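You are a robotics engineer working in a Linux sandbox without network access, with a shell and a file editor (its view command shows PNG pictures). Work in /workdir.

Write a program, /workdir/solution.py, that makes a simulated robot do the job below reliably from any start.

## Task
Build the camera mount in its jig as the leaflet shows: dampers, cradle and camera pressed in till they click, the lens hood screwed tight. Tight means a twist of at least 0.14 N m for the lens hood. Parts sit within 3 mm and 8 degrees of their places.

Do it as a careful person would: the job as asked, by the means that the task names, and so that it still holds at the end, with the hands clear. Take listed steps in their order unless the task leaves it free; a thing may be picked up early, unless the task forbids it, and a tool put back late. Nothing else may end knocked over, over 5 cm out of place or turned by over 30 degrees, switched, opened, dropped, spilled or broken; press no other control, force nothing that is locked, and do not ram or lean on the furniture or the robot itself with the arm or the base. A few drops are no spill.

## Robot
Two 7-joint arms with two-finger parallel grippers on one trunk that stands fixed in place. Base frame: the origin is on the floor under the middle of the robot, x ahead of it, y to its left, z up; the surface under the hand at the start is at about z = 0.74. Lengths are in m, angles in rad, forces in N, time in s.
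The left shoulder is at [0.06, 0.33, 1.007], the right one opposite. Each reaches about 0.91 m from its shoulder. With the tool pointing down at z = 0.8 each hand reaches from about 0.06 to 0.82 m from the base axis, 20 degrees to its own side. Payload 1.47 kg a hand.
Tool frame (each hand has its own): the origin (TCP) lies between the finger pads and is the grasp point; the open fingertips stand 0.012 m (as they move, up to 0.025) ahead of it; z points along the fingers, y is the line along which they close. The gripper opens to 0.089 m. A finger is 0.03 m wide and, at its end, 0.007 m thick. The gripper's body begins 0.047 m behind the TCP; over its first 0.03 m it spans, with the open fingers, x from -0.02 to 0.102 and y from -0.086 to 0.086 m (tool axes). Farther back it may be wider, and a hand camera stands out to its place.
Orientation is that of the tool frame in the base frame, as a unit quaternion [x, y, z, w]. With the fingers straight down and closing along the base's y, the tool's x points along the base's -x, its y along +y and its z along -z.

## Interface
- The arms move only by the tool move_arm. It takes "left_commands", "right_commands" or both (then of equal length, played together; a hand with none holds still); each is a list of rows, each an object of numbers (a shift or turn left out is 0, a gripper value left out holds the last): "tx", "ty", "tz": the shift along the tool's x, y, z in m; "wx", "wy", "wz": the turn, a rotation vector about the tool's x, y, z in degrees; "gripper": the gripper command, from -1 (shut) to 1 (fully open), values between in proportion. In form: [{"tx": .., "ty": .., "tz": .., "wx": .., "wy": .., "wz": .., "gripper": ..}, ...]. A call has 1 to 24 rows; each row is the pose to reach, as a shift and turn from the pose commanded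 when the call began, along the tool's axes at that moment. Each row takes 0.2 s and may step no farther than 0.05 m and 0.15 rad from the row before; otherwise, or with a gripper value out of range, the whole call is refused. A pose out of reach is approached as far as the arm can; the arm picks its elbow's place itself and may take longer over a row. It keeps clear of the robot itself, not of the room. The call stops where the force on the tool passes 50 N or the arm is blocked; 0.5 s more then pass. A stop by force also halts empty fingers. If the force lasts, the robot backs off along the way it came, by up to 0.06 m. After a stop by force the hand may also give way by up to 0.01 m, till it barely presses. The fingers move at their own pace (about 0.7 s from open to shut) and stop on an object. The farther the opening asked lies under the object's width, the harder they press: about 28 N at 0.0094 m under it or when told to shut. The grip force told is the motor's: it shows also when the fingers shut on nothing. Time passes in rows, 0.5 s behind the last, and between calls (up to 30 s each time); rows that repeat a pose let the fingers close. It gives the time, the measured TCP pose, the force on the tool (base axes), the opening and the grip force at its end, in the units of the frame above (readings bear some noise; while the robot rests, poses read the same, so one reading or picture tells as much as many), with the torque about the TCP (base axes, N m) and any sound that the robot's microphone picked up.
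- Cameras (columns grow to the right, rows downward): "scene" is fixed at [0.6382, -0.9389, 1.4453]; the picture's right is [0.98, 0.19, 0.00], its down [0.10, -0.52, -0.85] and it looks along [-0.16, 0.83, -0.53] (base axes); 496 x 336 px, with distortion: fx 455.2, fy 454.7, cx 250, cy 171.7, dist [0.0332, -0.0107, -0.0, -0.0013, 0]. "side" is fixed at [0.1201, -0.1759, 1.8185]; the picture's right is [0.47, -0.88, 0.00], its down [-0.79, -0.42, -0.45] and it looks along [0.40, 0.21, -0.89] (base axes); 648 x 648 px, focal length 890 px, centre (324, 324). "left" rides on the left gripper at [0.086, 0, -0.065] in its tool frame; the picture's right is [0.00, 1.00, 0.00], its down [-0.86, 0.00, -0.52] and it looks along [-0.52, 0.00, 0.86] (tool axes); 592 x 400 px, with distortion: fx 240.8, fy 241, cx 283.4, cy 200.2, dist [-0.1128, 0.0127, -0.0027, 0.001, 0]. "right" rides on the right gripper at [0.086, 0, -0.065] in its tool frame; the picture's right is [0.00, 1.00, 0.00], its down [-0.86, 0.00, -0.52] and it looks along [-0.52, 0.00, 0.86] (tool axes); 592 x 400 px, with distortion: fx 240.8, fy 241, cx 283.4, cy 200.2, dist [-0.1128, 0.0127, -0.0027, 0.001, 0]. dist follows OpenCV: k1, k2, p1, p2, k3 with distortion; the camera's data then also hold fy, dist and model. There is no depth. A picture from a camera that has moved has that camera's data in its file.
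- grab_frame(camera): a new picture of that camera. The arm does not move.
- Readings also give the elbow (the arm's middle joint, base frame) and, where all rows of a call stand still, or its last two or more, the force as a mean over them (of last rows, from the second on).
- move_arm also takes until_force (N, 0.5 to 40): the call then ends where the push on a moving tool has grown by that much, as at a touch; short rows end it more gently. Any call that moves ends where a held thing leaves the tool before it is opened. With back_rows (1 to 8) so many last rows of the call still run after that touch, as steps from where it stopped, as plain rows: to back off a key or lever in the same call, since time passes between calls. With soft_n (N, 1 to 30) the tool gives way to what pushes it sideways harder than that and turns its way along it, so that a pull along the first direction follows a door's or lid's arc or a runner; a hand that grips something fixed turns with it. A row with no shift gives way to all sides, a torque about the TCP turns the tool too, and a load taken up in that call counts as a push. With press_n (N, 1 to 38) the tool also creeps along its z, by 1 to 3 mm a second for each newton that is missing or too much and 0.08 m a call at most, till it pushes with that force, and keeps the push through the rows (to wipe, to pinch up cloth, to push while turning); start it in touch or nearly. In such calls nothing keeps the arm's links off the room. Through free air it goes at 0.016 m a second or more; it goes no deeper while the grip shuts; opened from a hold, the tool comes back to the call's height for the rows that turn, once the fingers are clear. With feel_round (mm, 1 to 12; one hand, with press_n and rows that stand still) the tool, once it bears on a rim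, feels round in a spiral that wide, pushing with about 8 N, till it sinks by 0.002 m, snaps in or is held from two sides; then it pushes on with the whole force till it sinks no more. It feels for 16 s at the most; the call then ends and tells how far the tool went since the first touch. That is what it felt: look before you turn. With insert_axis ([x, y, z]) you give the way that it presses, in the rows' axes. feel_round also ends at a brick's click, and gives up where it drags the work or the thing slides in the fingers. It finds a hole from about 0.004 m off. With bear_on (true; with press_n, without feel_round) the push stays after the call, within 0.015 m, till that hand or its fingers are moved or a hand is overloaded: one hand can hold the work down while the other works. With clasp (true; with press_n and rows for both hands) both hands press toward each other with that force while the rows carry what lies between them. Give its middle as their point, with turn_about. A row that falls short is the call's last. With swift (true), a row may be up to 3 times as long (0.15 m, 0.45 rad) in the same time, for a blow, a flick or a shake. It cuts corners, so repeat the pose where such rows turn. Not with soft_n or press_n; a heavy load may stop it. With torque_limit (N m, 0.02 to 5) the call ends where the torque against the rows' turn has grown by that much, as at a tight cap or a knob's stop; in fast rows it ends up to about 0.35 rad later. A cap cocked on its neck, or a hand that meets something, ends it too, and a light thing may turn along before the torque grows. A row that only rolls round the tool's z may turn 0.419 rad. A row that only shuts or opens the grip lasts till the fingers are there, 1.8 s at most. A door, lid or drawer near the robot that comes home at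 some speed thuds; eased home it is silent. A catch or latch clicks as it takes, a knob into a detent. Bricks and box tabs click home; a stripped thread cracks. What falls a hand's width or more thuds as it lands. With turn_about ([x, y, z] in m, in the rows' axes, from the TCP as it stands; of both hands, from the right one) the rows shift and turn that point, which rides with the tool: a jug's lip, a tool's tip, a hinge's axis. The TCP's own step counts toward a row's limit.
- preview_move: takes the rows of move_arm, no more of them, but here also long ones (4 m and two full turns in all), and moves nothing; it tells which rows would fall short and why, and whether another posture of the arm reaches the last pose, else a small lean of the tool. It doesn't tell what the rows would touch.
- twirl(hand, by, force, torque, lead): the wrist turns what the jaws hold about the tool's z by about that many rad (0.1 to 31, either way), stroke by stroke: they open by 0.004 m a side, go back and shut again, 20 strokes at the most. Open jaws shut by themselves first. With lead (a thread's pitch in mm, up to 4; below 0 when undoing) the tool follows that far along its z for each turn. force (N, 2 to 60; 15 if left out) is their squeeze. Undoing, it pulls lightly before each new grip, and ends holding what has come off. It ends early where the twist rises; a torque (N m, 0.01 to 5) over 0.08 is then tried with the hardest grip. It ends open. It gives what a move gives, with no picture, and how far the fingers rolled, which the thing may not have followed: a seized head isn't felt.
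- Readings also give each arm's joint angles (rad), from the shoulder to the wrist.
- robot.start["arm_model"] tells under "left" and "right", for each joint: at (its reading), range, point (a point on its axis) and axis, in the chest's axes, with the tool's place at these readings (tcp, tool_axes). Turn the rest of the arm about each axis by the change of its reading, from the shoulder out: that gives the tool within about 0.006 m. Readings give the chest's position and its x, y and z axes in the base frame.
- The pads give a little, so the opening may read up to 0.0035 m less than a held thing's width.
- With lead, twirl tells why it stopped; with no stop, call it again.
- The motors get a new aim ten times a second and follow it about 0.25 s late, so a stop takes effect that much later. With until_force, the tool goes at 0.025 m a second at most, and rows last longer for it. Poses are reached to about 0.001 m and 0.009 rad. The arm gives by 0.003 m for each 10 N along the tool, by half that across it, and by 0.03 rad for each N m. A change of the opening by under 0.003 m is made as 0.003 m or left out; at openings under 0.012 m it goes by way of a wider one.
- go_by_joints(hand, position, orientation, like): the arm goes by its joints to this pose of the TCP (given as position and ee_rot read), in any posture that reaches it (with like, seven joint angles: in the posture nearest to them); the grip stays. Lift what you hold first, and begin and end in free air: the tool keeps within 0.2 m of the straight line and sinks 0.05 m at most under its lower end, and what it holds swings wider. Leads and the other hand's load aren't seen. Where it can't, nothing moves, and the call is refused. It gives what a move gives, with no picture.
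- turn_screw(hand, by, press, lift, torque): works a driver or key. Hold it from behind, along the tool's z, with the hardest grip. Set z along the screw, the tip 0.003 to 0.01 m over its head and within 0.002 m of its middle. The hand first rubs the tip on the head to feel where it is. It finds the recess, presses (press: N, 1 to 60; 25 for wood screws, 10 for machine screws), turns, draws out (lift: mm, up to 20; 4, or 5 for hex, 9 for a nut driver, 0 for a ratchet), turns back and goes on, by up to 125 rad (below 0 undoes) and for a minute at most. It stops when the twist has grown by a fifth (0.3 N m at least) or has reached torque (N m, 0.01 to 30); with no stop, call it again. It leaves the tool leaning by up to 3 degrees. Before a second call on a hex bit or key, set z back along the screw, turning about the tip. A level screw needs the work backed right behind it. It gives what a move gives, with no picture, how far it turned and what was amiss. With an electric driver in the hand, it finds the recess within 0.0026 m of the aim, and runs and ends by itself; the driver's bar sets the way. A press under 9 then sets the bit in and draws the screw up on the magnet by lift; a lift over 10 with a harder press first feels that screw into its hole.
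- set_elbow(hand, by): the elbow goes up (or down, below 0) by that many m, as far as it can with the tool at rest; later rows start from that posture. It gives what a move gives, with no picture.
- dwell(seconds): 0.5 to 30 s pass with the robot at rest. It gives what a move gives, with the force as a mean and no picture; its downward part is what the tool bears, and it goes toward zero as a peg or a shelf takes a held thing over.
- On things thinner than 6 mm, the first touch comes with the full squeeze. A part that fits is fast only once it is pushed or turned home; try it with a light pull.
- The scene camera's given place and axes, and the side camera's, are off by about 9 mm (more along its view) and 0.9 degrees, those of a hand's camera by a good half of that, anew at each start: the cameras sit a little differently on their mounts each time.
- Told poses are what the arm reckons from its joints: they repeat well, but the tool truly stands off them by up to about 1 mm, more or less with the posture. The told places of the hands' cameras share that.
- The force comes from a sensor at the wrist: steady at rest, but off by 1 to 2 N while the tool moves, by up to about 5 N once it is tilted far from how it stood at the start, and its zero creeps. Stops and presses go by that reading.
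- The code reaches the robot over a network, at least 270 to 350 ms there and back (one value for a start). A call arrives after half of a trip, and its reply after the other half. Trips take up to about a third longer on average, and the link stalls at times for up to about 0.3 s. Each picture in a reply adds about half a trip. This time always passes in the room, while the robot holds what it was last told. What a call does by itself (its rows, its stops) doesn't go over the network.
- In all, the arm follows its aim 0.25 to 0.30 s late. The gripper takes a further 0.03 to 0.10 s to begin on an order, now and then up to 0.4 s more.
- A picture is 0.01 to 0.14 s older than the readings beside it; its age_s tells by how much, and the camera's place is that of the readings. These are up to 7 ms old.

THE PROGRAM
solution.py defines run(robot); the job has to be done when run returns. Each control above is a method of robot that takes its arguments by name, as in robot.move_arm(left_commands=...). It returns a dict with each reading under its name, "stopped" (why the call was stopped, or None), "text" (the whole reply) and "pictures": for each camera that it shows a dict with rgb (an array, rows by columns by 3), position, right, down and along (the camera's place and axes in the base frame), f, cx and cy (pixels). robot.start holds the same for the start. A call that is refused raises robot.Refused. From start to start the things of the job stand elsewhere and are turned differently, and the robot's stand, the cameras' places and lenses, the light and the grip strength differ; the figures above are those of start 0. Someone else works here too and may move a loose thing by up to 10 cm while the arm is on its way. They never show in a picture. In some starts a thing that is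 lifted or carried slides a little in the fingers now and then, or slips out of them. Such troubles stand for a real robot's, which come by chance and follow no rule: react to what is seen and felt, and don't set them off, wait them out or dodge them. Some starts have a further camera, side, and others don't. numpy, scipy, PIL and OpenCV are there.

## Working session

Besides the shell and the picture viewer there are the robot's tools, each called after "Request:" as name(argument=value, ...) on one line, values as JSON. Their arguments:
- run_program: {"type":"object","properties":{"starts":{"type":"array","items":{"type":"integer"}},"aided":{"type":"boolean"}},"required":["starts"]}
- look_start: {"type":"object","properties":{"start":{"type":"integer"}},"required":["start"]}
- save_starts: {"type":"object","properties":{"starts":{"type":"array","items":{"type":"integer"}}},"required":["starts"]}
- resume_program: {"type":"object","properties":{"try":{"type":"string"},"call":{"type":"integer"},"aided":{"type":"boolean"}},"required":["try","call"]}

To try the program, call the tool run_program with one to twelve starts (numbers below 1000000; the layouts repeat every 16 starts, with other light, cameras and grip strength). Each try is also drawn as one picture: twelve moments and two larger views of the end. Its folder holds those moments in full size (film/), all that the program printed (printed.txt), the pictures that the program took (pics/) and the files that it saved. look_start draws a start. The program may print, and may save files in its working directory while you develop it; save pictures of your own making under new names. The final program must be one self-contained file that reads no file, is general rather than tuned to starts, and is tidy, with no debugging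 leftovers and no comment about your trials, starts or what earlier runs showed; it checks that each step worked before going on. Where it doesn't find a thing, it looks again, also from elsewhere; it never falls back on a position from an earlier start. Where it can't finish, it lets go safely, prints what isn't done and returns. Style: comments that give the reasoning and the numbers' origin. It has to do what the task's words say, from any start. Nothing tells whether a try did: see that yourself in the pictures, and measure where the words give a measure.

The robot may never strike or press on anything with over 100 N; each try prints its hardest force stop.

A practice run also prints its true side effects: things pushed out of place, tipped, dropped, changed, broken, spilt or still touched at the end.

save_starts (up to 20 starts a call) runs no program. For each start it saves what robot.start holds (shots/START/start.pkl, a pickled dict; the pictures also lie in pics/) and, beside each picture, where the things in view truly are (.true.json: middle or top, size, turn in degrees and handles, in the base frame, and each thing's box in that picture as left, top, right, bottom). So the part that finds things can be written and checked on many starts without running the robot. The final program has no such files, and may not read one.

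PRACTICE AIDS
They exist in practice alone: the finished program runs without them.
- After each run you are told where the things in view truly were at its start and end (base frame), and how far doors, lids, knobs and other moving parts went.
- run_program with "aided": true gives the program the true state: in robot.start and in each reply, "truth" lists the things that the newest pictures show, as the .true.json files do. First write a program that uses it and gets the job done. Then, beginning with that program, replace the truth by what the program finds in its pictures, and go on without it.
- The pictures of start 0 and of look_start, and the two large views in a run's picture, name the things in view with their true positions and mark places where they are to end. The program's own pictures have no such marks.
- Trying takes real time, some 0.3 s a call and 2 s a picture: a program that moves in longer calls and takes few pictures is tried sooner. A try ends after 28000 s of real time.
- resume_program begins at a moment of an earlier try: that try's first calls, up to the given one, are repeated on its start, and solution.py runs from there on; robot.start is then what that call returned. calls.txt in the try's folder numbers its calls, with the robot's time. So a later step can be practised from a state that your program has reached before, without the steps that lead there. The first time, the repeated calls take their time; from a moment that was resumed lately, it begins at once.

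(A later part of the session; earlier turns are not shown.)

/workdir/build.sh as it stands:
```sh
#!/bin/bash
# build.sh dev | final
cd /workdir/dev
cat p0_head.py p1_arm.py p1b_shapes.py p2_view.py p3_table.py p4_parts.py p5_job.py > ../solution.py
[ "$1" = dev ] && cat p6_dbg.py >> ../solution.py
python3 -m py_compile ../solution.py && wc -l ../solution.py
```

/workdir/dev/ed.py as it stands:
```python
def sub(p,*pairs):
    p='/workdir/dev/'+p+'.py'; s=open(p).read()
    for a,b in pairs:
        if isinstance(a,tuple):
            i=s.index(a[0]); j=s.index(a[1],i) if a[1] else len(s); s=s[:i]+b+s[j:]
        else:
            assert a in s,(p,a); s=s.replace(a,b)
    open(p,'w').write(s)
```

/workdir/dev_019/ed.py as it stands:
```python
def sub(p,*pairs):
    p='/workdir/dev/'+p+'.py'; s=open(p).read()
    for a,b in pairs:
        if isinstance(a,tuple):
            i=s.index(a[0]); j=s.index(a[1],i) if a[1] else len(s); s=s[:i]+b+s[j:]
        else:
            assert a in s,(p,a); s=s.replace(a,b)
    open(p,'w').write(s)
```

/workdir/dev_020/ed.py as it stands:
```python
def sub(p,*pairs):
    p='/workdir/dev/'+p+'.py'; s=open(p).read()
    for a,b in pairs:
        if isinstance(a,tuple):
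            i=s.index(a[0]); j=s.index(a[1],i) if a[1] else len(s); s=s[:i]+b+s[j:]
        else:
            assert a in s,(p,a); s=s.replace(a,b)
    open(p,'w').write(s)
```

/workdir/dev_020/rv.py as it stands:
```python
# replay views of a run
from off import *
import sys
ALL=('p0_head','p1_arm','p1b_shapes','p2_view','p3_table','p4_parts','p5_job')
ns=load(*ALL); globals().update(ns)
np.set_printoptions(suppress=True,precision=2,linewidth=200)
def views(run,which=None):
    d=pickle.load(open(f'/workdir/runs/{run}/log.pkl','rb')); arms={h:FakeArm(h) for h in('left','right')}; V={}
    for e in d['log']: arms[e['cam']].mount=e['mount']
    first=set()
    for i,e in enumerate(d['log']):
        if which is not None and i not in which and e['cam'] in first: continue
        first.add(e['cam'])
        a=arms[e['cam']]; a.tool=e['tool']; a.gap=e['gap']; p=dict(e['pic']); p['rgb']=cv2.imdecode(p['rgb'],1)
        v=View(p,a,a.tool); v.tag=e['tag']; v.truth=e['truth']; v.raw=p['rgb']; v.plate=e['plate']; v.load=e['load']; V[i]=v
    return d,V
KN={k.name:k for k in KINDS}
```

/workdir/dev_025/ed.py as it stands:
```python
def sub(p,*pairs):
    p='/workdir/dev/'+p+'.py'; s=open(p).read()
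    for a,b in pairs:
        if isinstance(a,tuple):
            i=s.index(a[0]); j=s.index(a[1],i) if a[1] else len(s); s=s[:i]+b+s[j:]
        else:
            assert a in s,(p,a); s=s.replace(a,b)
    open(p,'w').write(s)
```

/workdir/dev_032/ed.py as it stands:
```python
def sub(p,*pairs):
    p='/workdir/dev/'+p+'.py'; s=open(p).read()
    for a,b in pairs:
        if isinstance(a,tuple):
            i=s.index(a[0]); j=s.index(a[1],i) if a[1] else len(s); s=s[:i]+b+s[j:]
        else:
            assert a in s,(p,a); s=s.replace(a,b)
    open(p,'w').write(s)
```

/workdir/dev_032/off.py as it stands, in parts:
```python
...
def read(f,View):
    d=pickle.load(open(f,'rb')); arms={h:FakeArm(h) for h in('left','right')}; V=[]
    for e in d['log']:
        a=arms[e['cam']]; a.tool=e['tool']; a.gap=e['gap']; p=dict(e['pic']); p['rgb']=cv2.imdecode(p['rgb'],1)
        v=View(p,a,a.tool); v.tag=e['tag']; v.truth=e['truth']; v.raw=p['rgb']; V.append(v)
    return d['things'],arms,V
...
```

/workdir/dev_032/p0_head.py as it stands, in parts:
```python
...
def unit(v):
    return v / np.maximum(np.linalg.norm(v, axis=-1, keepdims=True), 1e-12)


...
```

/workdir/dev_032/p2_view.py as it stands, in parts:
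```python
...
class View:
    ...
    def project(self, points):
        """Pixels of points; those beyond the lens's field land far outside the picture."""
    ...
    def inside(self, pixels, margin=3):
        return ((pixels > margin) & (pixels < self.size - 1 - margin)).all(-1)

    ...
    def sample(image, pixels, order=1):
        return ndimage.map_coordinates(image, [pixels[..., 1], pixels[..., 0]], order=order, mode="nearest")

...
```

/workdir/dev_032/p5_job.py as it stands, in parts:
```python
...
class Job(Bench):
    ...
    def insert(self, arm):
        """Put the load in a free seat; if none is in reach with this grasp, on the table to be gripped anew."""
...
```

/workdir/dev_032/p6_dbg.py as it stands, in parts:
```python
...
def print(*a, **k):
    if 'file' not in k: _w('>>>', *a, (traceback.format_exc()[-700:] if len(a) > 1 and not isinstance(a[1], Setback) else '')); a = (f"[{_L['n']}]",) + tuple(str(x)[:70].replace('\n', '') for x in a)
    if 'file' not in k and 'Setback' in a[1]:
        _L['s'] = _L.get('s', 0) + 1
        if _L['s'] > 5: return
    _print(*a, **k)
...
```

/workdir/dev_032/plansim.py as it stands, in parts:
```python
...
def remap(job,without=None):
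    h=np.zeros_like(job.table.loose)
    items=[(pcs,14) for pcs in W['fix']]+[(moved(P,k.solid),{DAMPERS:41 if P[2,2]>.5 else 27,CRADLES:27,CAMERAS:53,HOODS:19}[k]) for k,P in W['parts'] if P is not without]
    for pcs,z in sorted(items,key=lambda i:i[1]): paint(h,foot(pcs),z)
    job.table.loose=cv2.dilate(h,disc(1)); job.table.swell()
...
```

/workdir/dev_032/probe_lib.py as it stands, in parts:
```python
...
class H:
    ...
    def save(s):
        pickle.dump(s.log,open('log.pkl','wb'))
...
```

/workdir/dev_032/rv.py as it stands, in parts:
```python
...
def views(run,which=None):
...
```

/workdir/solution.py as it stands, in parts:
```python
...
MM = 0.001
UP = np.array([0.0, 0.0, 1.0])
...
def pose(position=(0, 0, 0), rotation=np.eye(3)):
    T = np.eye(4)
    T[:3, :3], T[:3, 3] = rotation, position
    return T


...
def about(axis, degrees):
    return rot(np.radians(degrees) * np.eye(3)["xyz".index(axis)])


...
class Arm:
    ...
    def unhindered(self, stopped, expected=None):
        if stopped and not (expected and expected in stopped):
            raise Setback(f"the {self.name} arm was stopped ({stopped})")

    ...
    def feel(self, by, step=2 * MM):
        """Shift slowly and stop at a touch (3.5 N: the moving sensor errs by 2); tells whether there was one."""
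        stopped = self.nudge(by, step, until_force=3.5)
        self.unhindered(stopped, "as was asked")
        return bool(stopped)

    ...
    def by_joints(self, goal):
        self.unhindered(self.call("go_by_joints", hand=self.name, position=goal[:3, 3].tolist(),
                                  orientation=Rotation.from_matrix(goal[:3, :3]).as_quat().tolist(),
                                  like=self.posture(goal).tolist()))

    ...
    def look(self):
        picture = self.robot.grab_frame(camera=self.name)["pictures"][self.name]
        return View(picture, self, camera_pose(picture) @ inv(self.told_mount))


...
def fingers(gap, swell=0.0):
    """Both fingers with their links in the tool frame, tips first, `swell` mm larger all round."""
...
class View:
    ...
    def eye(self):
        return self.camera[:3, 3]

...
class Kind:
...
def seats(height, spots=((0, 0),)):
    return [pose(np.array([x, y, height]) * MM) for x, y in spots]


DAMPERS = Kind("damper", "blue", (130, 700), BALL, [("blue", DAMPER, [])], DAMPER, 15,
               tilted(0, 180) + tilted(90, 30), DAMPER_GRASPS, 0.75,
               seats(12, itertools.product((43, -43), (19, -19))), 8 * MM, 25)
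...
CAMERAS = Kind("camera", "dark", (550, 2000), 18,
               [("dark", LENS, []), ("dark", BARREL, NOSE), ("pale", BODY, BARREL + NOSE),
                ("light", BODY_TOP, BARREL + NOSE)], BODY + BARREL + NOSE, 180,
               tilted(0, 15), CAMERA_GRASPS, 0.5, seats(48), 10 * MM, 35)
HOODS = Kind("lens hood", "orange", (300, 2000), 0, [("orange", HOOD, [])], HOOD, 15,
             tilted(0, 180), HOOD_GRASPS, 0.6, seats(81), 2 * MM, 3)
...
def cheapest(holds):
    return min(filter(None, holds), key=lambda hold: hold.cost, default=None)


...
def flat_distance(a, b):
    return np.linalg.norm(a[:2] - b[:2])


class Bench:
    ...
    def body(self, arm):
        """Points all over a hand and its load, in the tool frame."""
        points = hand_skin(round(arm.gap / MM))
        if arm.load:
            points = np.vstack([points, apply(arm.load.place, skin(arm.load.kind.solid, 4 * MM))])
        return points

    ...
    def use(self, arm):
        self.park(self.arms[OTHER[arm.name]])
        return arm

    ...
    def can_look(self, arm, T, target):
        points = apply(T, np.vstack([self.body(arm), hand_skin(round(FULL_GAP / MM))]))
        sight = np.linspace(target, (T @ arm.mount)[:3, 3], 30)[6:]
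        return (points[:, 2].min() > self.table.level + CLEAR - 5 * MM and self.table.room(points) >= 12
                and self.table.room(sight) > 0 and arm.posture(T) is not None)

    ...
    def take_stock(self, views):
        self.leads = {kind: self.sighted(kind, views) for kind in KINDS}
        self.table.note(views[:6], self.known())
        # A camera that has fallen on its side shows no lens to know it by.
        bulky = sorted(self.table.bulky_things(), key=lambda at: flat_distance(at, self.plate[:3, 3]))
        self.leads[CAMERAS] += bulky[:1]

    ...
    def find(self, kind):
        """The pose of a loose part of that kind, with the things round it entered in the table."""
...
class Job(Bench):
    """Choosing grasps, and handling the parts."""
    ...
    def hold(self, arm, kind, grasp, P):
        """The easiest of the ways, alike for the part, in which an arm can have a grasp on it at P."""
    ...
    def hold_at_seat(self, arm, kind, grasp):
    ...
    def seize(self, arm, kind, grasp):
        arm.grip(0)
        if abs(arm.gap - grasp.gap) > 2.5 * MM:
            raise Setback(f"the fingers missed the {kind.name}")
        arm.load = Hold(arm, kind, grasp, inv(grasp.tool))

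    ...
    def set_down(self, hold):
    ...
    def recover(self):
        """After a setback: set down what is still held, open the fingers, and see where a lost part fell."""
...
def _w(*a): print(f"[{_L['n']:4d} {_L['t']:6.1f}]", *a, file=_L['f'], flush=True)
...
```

```bash
cd /workdir/dev; export OMP_NUM_THREADS=1; cat > /tmp/h.py <<'E'
import sys; sys.path.insert(0,'/workdir/dev')
from rv import *
ims=[]
for run,c in (('034_start400',(.565,.295)),('034_start364',(.601,.133)),('034_start366',(.43,.127))):
    d,V=views(run,range(22))
    g=np.stack(np.meshgrid(c[0]-np.linspace(-.11,.11,440),c[1]-np.linspace(-.11,.11,440),[.754],indexing='ij'),-1)[:,:,0]
    def sc(v):
        px=v.project(g[120:320,120:320]); return (v.inside(px)&~v.sample(v.hand,px,0)).mean()**8/np.linalg.norm(v.eye-g[220,220])*(-unit(g[220,220]-v.eye)[2])
    v=max(V.values(),key=sc); px=v.project(g)
    ims.append(cv2.remap(v.raw,px[...,0].astype('f4'),px[...,1].astype('f4'),cv2.INTER_CUBIC))
save(np.hstack(ims))
E
python3 /tmp/h.py; cat probe6.py
```

```text
# DEV ONLY: stress test, each kind is let fall once or twice at a random point of its carry
_S = dict(left={}, rng=None, at=None, run=0.0)
_rows = Arm.rows
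def _srows(self, steps, **options):
    names = [f.name for f in traceback.extract_stack()]
    if _S['rng'] is None:
        _S['rng'] = np.random.default_rng(int(abs(self.told_mount[:3, 3].sum()) * 1e7 + self.robot.start['pictures']['left']['rgb'].sum()) % 2 ** 31)
        _S['left'] = {"damper": 2, "cradle": 2, "camera": 1, "lens hood": 1}
    if self.load and 'travel' in names and 'insert' in names and _S['left'][self.load.kind.name] and len(steps) > 4 and np.linalg.norm((self.tool[:3,:3] @ steps[-1][:3, 3])[:2]) > 0.02:
        k = int(_S['rng'].integers(0, len(steps) - 1))
        _S['left'][self.load.kind.name] -= 1
        rows = [dict(zip(("tx", "ty", "tz", "wx", "wy", "wz"), map(float, np.r_[S[:3, 3], np.degrees(rotvec(S[:3, :3]))]))) for S in steps][:k + 4]
        for r in rows[k:]: r['gripper'] = float(2 * (self.gap + 0.008) / FULL_GAP - 1)
        self.call("move_arm", **{self.name + "_commands": rows})
        _w('DROP', self.load.kind.name, k, len(steps))
        self.grip(0)
        return "test drop " + self.load.kind.name
    return _rows(self, steps, **options)
Arm.rows = _srows
```

View /tmp/a.png

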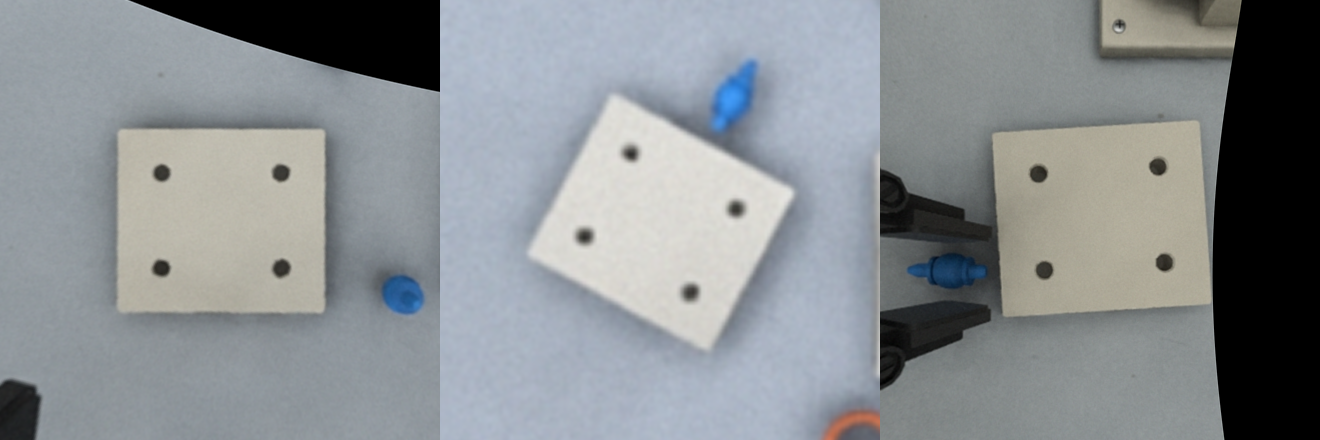

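```bash
cd /workdir; cat > dev/probe9.py <<'E'


# DEV ONLY: stage parts in and on the fixtures, then start afresh
_P = dict(done=False)
_mount = Job.mount
def _stage(self, kind):
    if _P['done']: return _mount(self, kind)
    _P['done'] = True
    lv = self.table.level
    holder, rest = self.plate[:2, 3] + [-0.015, 0.205], self.plate[:2, 3] + [-0.03, -0.19]
    at = lambda xy, z, R=np.eye(3): pose(np.r_[xy, lv + z], R)
    if round(self.plate[0, 3], 2) < 0.6:
        todo = [(DAMPERS, at(holder + d, 0.026)) for d in ((.024, .03), (.024, -.03), (-.024, .03), (-.024, -.03))] + [(HOODS, at(rest, 0.023))]
    else:
        todo = [(DAMPERS, at(holder + (0.03, 0.0), 0.034)), (DAMPERS, at(holder + (-0.01, 0.02), 0.04, about('y', 25))), (HOODS, at(holder + (-0.025, -0.03), 0.023)), (CAMERAS, at(rest, 0.04))]
    for k, Q in todo:
        try:
            P = self.find(k)
            for arm in sorted(self.arms.values(), key=lambda a: flat_distance(a.shoulder, Q[:3, 3])):
                pick = cheapest(self.hold(arm, k, g, P) for g in k.grasps if g.use == 'fit')
                put = pick and self.hold(arm, k, pick.grasp, Q)
                if put: break
            else: _w('LAID cannot', k.name); continue
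            self.pick(pick); self.set_down(put); self.leads[k].pop(0); _w('LAID', k.name)
        except Setback as e:
            _w('LAID failed', k.name, e); self.recover()
            if self.leads is None: break
    self.leads = None
    self.table.loose[:] = 0
Job.mount = _stage
E
./build.sh dev; cat dev/probe9.py >> solution.py; python3 -m py_compile solution.py
```

```text
1786 ../solution.py
```

Request:
run_program(starts=[337,345,341,335,340], aided=true)

```text
start 337: the program ran to its end; ended at 911 s after 453 calls; force stops 0; side effects: none; picture: runs/035_start337/film.png
truly, at the start (base frame, m): rubber damper middle [0.668, 0.106, 0.76], turned 142.0 degrees; rubber damper middle [0.706, 0.193, 0.76], turned 47.0 degrees; rubber damper middle [0.367, 0.21, 0.76], turned -129.0 degrees; rubber damper middle [0.469, 0.148, 0.76], turned 90.0 degrees; camera cradle middle [0.411, -0.064, 0.747], turned 31.0 degrees; mapping camera middle [0.635, -0.043, 0.766], turned 118.0 degrees; lens hood middle [0.442, 0.082, 0.749], turned -61.0 degrees; cradle rest middle [0.55, -0.1, 0.747], turned -90.0 degrees; hanger plate middle [0.58, 0.09, 0.764], turned -90.0 degrees; damper holder middle [0.565, 0.295, 0.747], turned -90.0 degrees
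truly, at the end (base frame, m): rubber damper middle [0.562, 0.133, 0.778], turned 161.0 degrees; rubber damper middle [0.56, 0.047, 0.778], turned 80.0 degrees; rubber damper middle [0.6, 0.133, 0.778], turned -122.0 degrees; rubber damper middle [0.598, 0.047, 0.778], turned 105.0 degrees; camera cradle middle [0.58, 0.09, 0.792], turned 89.0 degrees; mapping camera middle [0.58, 0.09, 0.814], turned 89.0 degrees; lens hood middle [0.58, 0.09, 0.844], turned -104.0 degrees
[453] The camera mount is built.
[453] sim 911 s, cpu 40 s, 108 views

start 345: the program ran to its end; ended at 851 s after 442 calls; force stops 0; side effects: none; picture: runs/035_start345/film.png
truly, at the start (base frame, m): rubber damper middle [0.604, -0.071, 0.76], turned -150.0 degrees; rubber damper middle [0.471, 0.097, 0.76], turned -6.0 degrees; rubber damper middle [0.686, 0.087, 0.76], turned -129.0 degrees; rubber damper middle [0.672, 0.13, 0.76], turned 136.0 degrees; camera cradle middle [0.443, -0.103, 0.747], turned 88.0 degrees; mapping camera middle [0.645, -0.247, 0.766], turned 151.0 degrees; lens hood middle [0.664, -0.098, 0.749], turned -68.0 degrees; cradle rest middle [0.55, -0.15, 0.747], turned -90.0 degrees; damper holder middle [0.565, 0.245, 0.747], turned -90.0 degrees; hanger plate middle [0.58, 0.04, 0.764], turned -90.0 degrees
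truly, at the end (base frame, m): rubber damper middle [0.56, -0.003, 0.778], turned -121.0 degrees; rubber damper middle [0.598, -0.003, 0.778], turned -21.0 degrees; rubber damper middle [0.6, 0.083, 0.778], turned -95.0 degrees; rubber damper middle [0.562, 0.083, 0.778], turned 111.0 degrees; camera cradle middle [0.58, 0.04, 0.792], turned 89.0 degrees; mapping camera middle [0.58, 0.04, 0.814], turned -91.0 degrees; lens hood middle [0.58, 0.04, 0.844], turned -57.0 degrees
[442] The camera mount is built.
[442] sim 851 s, cpu 40 s, 102 views

start 341: the program ran to its end; ended at 943 s after 446 calls; force stops 0; side effects: none; picture: runs/035_start341/film.png
truly, at the start (base frame, m): rubber damper middle [0.734, -0.183, 0.76], turned 153.0 degrees; rubber damper middle [0.657, -0.18, 0.76], turned -96.0 degrees; rubber damper middle [0.707, 0.2, 0.76], turned 80.0 degrees; rubber damper middle [0.55, -0.184, 0.76], turned 9.0 degrees; camera cradle middle [0.497, 0.006, 0.747], turned 25.0 degrees; mapping camera middle [0.685, -0.252, 0.766], turned -40.0 degrees; lens hood middle [0.771, -0.003, 0.749], turned -31.0 degrees; damper holder middle [0.615, 0.145, 0.747], turned -90.0 degrees; hanger plate middle [0.63, -0.06, 0.764], turned -90.0 degrees
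truly, at the end (base frame, m): rubber damper middle [0.61, -0.103, 0.778], turned 161.0 degrees; rubber damper middle [0.65, -0.017, 0.778], turned -103.0 degrees; rubber damper middle [0.612, -0.017, 0.778], turned 54.0 degrees; rubber damper middle [0.648, -0.103, 0.778], turned 12.0 degrees; camera cradle middle [0.63, -0.06, 0.792], turned 89.0 degrees; mapping camera middle [0.63, -0.06, 0.814], turned 89.0 degrees; lens hood middle [0.63, -0.06, 0.844], turned -11.0 degrees
[446] The camera mount is built.
[446] sim 943 s, cpu 45 s, 104 views

start 335: the program ran to its end; ended at 973 s after 451 calls; force stops 0; side effects: none; picture: runs/035_start335/film.png
truly, at the start (base frame, m): rubber damper middle [0.446, 0.12, 0.76], turned -3.0 degrees; rubber damper middle [0.653, 0.33, 0.76], turned 67.0 degrees; rubber damper middle [0.616, 0.156, 0.76], turned 136.0 degrees; rubber damper middle [0.454, 0.057, 0.76], turned 124.0 degrees; camera cradle middle [0.491, -0.225, 0.747], turned 77.0 degrees; mapping camera middle [0.733, 0.018, 0.766], turned 35.0 degrees; lens hood middle [0.724, 0.212, 0.749], turned 87.0 degrees; cradle rest middle [0.6, -0.15, 0.747], turned -90.0 degrees; hanger plate middle [0.63, 0.04, 0.764], turned -90.0 degrees; damper holder middle [0.615, 0.245, 0.747], turned -90.0 degrees
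truly, at the end (base frame, m): rubber damper middle [0.648, -0.003, 0.778], turned 104.0 degrees; rubber damper middle [0.61, -0.003, 0.778], turned 22.0 degrees; rubber damper middle [0.65, 0.083, 0.778], turned 141.0 degrees; rubber damper middle [0.612, 0.083, 0.778], turned 132.0 degrees; camera cradle middle [0.63, 0.04, 0.792], turned 89.0 degrees; mapping camera middle [0.63, 0.04, 0.814], turned -91.0 degrees; lens hood middle [0.63, 0.04, 0.844], turned 56.0 degrees
[451] The camera mount is built.
[451] sim 973 s, cpu 46 s, 108 views

start 340: the program ran to its end; ended at 970 s after 450 calls; force stops 0; side effects: none; picture: runs/035_start340/film.png
truly, at the start (base frame, m): rubber damper middle [0.743, 0.3, 0.76], turned 115.0 degrees; rubber damper middle [0.44, 0.162, 0.76], turned 83.0 degrees; rubber damper middle [0.759, 0.397, 0.76], turned -15.0 degrees; rubber damper middle [0.524, 0.126, 0.76], turned -16.0 degrees; camera cradle middle [0.655, -0.262, 0.747], turned 99.0 degrees; mapping camera middle [0.801, -0.187, 0.766], turned 159.0 degrees; lens hood middle [0.728, 0.083, 0.749], turned 7.0 degrees; cradle rest middle [0.6, -0.1, 0.747], turned -90.0 degrees; hanger plate middle [0.63, 0.09, 0.764], turned -90.0 degrees
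truly, at the end (base frame, m): rubber damper middle [0.61, 0.047, 0.778], turned 81.0 degrees; rubber damper middle [0.648, 0.047, 0.778], turned 121.0 degrees; rubber damper middle [0.65, 0.133, 0.778], turned -30.0 degrees; rubber damper middle [0.612, 0.133, 0.778], turned -5.0 degrees; camera cradle middle [0.63, 0.09, 0.792], turned -91.0 degrees; mapping camera middle [0.63, 0.09, 0.814], turned -92.0 degrees; lens hood middle [0.63, 0.09, 0.844], turned 84.0 degrees
[450] The camera mount is built.
[450] sim 970 s, cpu 44 s, 105 views
```

```bash
cd /workdir; for r in 035_start337 035_start341 035_start335 035_start340; do echo $r; grep -E "LAID" runs/$r/trace.txt | cut -c14- | tr '\n' ';'; echo; grep -E "FOUND" runs/$r/trace.txt | tail -7 | cut -c14-120; done
```

```text
035_start337
 LAID damper; LAID damper; LAID damper; LAID damper; LAID lens hood;
 FOUND damper at [589.9 264.2 766.1] tilt 0.0 ERR [-0.1 -0.8  0.1] truetilt 0
 FOUND damper at [540.9 265.2 766.5] tilt 0.0 ERR [0.9 0.2 0.5] truetilt 0
 FOUND damper at [540.3 324.5 765.4] tilt 0.0 ERR [ 0.3 -0.5 -0.6] truetilt 0
 FOUND damper at [588.3 324.2 765.7] tilt 0.0 ERR [ 0.3 -0.8 -0.3] truetilt 0
 FOUND cradle at [411.6 -64.8 747.8] tilt 0.0 ERR [ 0.6 -0.8  0.8] truetilt 0 yaw 0.1
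 FOUND camera at [635.5 -43.8 766.4] tilt 0.0 ERR [ 0.5 -0.8  0.4] truetilt 0 yaw -0.0
 FOUND lens hood at [ 549.6 -102.2  753.6] tilt 0.0 ERR [ 0.6 -1.2 -0.4] truetilt 0
035_start341
 LAID damper; LAID cannot damper; LAID lens hood; LAID camera;
 FOUND damper at [706.4 199.6 762.2] tilt 0.0 ERR [-0.6 -0.4  2.2] truetilt 0
 FOUND damper at [ 549.3 -182.5  760.9] tilt 0.0 ERR [-0.7  1.5  0.9] truetilt 0
 FOUND damper at [645.7 145.4 776. ] tilt 0.3 ERR [-0.3  0.4  2. ] truetilt 0
 FOUND damper at [ 733.4 -181.1  761.1] tilt 0.0 ERR [-0.6  1.9  1.1] truetilt 0
 FOUND cradle at [496.1   5.8 747.2] tilt 0.0 ERR [-0.9 -0.2  0.2] truetilt 0 yaw -0.1
 FOUND camera at [ 600.1 -249.4  770.7] tilt 0.0 ERR [ 0.1  2.6 -0.3] truetilt 0 yaw 0.4
 FOUND lens hood at [591.1 115.1 764.6] tilt 3.0 ERR [-0.9  0.1  1.6] truetilt 0
035_start335
 LAID damper; LAID damper; LAID lens hood; LAID failed camera the left arm was stopped (stopped in row 7 (left hand): the held thing left the tool; the commanded pose is now the measured one);
 FOUND damper at [454.   56.4 761.4] tilt 0.0 ERR [-0.  -0.6  1.4] truetilt 0
 FOUND damper at [652.6 329.2 761.6] tilt 0.0 ERR [-0.4 -0.8  1.6] truetilt 0
 FOUND damper at [622.7 262.5 764.5] tilt 89.4 ERR [-0.3 -0.5  1.5] truetilt 90
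 FOUND damper at [644.  244.6 774.8] tilt 0.7 ERR [-0.  -0.4  0.8] truetilt 0
 FOUND cradle at [ 491.  -225.1  747.5] tilt 0.0 ERR [ 0.  -0.1  0.5] truetilt 0 yaw 0.2
 FOUND camera at [660.3 -75.5 767.3] tilt 0.0 ERR [-0.7 -0.5  1.3] truetilt 0 yaw -0.1
 FOUND lens hood at [590.1 214.  765. ] tilt 6.2 ERR [-0.9 -1.   2. ] truetilt 0
035_start340
 LAID damper; LAID damper; LAID lens hood; LAID failed camera the camera is not where it was;
 FOUND damper at [743.  300.8 761.4] tilt 0.0 ERR [-0.   0.8  1.4] truetilt 0
 FOUND damper at [758.4 397.7 761.4] tilt 0.0 ERR [-0.6  0.7  1.4] truetilt 0
 FOUND damper at [621.4 313.7 764.3] tilt 89.9 ERR [-0.6  0.7  1.3] truetilt 90
 FOUND damper at [643.4 295.6 775.4] tilt 0.6 ERR [-0.6  0.6  1.4] truetilt 0
 FOUND cradle at [ 654.4 -262.3  748.6] tilt 0.0 ERR [-0.6 -0.3  1.6] truetilt 0 yaw -0.3
 FOUND camera at [ 826.3 -281.2  767.5] tilt 0.0 ERR [ 0.3 -0.2  1.5] truetilt 0 yaw -0.2
 FOUND lens hood at [589.6 265.4 765.7] tilt 8.3 ERR [-0.4  0.4  2.7] truetilt 0
```

```bash
cd /workdir; grep -ohE "'heard': [^}]*" runs/0[23]*/trace.txt | sed 's/[0-9.]\+/N/g' | cut -c1-90 | sort | uniq -c | sort -rn | head; python3 - <<'E'
import glob,re,numpy as np
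tw=[];F={}
for f in sorted(glob.glob('runs/0[23]*/trace.txt')):
    L=open(f).read().split('\n'); base=None; last=None
    for l in L:
        m=re.search(r'Tz(-?[\d.]+)',l)
        if 'seize<screw' in l: base=float(m.group(1))
        elif base is not None and re.search(r'\. [lr] screw ',l): last=float(m.group(1))
        m=re.search(r'F\[(.*?)\]',l)
        if m:
            n=np.linalg.norm(np.array(m.group(1).split(),float)); F[f]=max(F.get(f,0),n)
    if last is not None: tw.append((last,last-base))
tw=np.array(tw); print(len(tw),np.percentile(tw,[0,5,50,95,100],axis=0).T)
print(np.percentile(list(F.values()),[0,50,95,100]))
E
grep -l -i "crack" runs/*/trace.txt runs/*/printed.txt 2>/dev/null | head
```

```text
    751 'heard': 'snap'
     29 'heard': 'thud'
      1 'heard': 'thud, thud'
85 [[0.17 0.19 0.24 0.26 0.27]
 [0.19 0.2  0.24 0.26 0.26]]
[ 0.70710678 21.10876595 26.39819235 36.51753004]
```

```bash
cd /workdir/dev; python3 - <<'E'
from ed import sub
sub('p1_arm',
('FULL_GAP = 0.0888\n','FULL_GAP = 0.0888                       # what the open fingers read\n'),
('''        """A cost for rolling the hand far, stretching the arm and reaching across the chest."""
''','''        """A cost of 1 for each quarter roll, each 15 mm near full stretch and each 10 degrees across the chest."""
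'''),
('''    def unhindered(self, stopped, expected=None):
''','''    def unhindered(self, stopped, expected=None):
        """Any stop but the expected one is a setback: a bump, or a part that left the fingers."""
'''),
('''    def by_joints(self, goal):
''','''    def by_joints(self, goal):
        """Go to a pose and into the easy posture for it, whatever posture the arm has drifted into."""
'''),
('''    def look(self):
''','''    def look(self):
        """A picture, with the tool's pose at that moment; the camera's place follows from the calibration."""
'''))
sub('p2_view',
('''        In ln(red / blue) the camera's body then reads 0.07, paper 0.11, the fixtures 0.17.
''','''        In ln(red / blue) the camera's body then reads 0.07, paper 0.11, the fixtures 0.17.
        A damper has 0.68 more blue than red; the plate is 0.3 as light as the table.
'''),
('''        if self.arm.table_colour is not None:
''','''        if self.arm.table_colour is not None:           # in close pictures, other things may outweigh the table
'''),
('''    for span in (reach, reach * 0.7, reach * 0.4 + 1, 2.5, 2):
''','''    for span in (reach, reach * 0.7, reach * 0.4 + 1, 2.5, 2):      # ever nearer, as the model closes in
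'''),
('''                found, clear = pixels + offset[:, None] * normals, slope > 0.04
''','''                found, clear = pixels + offset[:, None] * normals, slope > 0.04     # twice the grain's
'''))
sub('p3_table',
('''CELL = 2 * MM
''','''# The table is charted as far as the hands reach, and 0.2 m beyond for the leaflet.
CELL = 2 * MM
'''),
('''        for height in (3, 13, 18, 26, 33, 40, 46, 52):
''','''        for height in (3, 13, 18, 26, 33, 40, 46, 52):  # just under the things' tops, and in between
'''))
sub('p4_parts',
('''DAMPERS = Kind("damper"''','''# The plate's holes lie 86 by 38 mm apart.  The seats' heights are those of the parts' middles when
# they are stacked as the leaflet shows; the hood's is on top of its thread, 3 mm over its end.
DAMPERS = Kind("damper"'''),
('''    tolerance = (3 + np.sqrt(kind.area[0]) / 5) * MM
''','''    tolerance = (3 + np.sqrt(kind.area[0]) / 5) * MM    # a larger patch's middle shifts more with the view
'''),
('''def black(views, points):
''','''def black(views, points):
    """Whether the points show darker than a shadow does, in all views."""
'''),
('''    guesses = [pose(point - R[:, 2] * kind.patch * MM, R) for R in kind.rests]
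''','''    # A line of sight tells the place to about 6 mm; the rests lie up to 30 degrees apart.
    guesses = [pose(point - R[:, 2] * kind.patch * MM, R) for R in kind.rests]
'''))
sub('p5_job',
('''    def use(self, arm):
''','''    def use(self, arm):
        """Make way for an arm by parking the other."""
'''),
('''    def can_look(self, arm, T, target):
''','''    def can_look(self, arm, T, target):
        """Whether a pose is in reach, clear of all things, and has a free line of sight to the target."""
'''),
('''    def take_stock(self, views):
''','''    def take_stock(self, views):
        """Note the loose parts, and all things' heights, from a survey's six pictures and any closer ones."""
'''),
('''        """The easiest of the ways, alike for the part, in which an arm can have a grasp on it at P."""
''','''        """The easiest of the ways, alike for the part, in which an arm can have a grasp on it at P.

        Little room costs (10 at 2 mm), and so do fingers that close aslant, since they tend to tip the part.
        """
'''),
('''    def hold_at_seat(self, arm, kind, grasp):
''','''    def hold_at_seat(self, arm, kind, grasp):
        """The easiest way for an arm to have a grasp on a part that sits in one of the free seats."""
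'''),
('''    def seize(self, arm, kind, grasp):
''','''    def seize(self, arm, kind, grasp):
        """Shut the fingers; the gap tells whether they have the part as planned, within the pads' give."""
'''),
('''    def set_down(self, hold):
''','''    def set_down(self, hold):
        """Lower the load till it is felt to touch, and let go."""
'''),
('''            unloaded = arm.force
            arm.feel(-UP * (kind.lead_in + 0.007), 1.3 * MM)
''','''            unloaded = arm.force
            arm.feel(-UP * (kind.lead_in + 0.007), 1.3 * MM)
            # A part that bears on the rim feels round for its hole; failing that, it is lifted and aimed anew.
'''),
('''            if arm.clicked or kind is HOODS:
''','''            if arm.clicked or kind is HOODS:            # the hood is only set on its thread
'''),
('''        The strokes keep to the middle of the wrist's range, since at its ends the elbow would swing round.
''','''        The strokes keep to the middle of the wrist's range, since at its ends the elbow would
        swing round: 150 degrees each, so that eight do it.  A twist that rises within the first
        two turns is no sign that the hood is home.
'''),
('''def run(robot):
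''','''def run(robot):
    """Go step by step, recover after each setback, and give up only when many steps bring no part in."""
'''))
E
cd ..; ./build.sh final; awk 'length>120' solution.py; grep -n -i -E "trial|start [0-9]|debug|earlier run|DEV|truth|open\(|pickle|imwrite" solution.py; grep -n "print(" solution.py
python3 - <<'E'
import ast,re,collections
src=open('/workdir/solution.py').read(); t=ast.parse(src)
defs=[n.name for n in ast.walk(t) if isinstance(n,(ast.FunctionDef,ast.ClassDef))]+[x.id for n in t.body if isinstance(n,ast.Assign) for tt in n.targets for x in ast.walk(tt) if isinstance(x,ast.Name)]
uses=collections.Counter([n.id for n in ast.walk(t) if isinstance(n,ast.Name) and isinstance(n.ctx,ast.Load)]+[n.attr for n in ast.walk(t) if isinstance(n,ast.Attribute) and isinstance(n.ctx,ast.Load)])
print('unused:',[d for d in defs if not uses[d]])
print('attrs never read:',{n.attr for n in ast.walk(t) if isinstance(n,ast.Attribute) and isinstance(n.ctx,ast.Store) and not uses[n.attr]})
for f in ast.walk(t):
    if isinstance(f,ast.FunctionDef):
        loads={n.id for n in ast.walk(f) if isinstance(n,ast.Name) and isinstance(n.ctx,ast.Load)}
        st={n.id for n in ast.walk(f) if isinstance(n,ast.Name) and isinstance(n.ctx,ast.Store)}|{a.arg for a in f.args.args}
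        if st-loads-{'_','self'}: print(f.name,st-loads-{'_','self'})
def strip(p):
    import os
    s=''.join(open(os.path.join(p,f+'.py')).read() for f in ('p0_head','p1_arm','p1b_shapes','p2_view','p3_table','p4_parts','p5_job'))
    t=ast.parse(s)
    for n in ast.walk(t):
        if isinstance(n,(ast.FunctionDef,ast.ClassDef,ast.Module)) and ast.get_docstring(n): n.body=n.body[1:] or [ast.Pass()]
    return ast.dump(t)
print('same code as tested:',strip('/workdir/dev')==strip('/workdir/dev_032'))
E
```

```text
1731 ../solution.py
1713:            print("Setback:", trouble)
1731:    print("Not done: " + "; ".join(job.undone()) if job.undone() else "The camera mount is built.")
unused: ['run', '__init__', '__init__', '__init__', '__init__']
attrs never read: set()
patches {'count'}
same code as tested: True
```

```bash
cd /workdir/dev; python3 - <<'E'
from ed import sub
sub('p4_parts',('3 mm over its end','2.4 mm over its end'),('    count, labels, stats, _ =','    _, labels, stats, _ ='))
sub('p1_arm',('"""A cost of 1 for each quarter roll, each 15 mm near full stretch and each 10 degrees across the chest."""','"""A cost: 1 for each 90 degrees of roll, 15 mm near full stretch or 10 degrees across the chest."""'))
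E
cd ..; ./build.sh final; awk 'length>120' solution.py; cp solution.py final_036.py; md5sum solution.py
```

```text
1731 ../solution.py
c900a6a76dbb04db4d6f7ea96b807e89  solution.py
```

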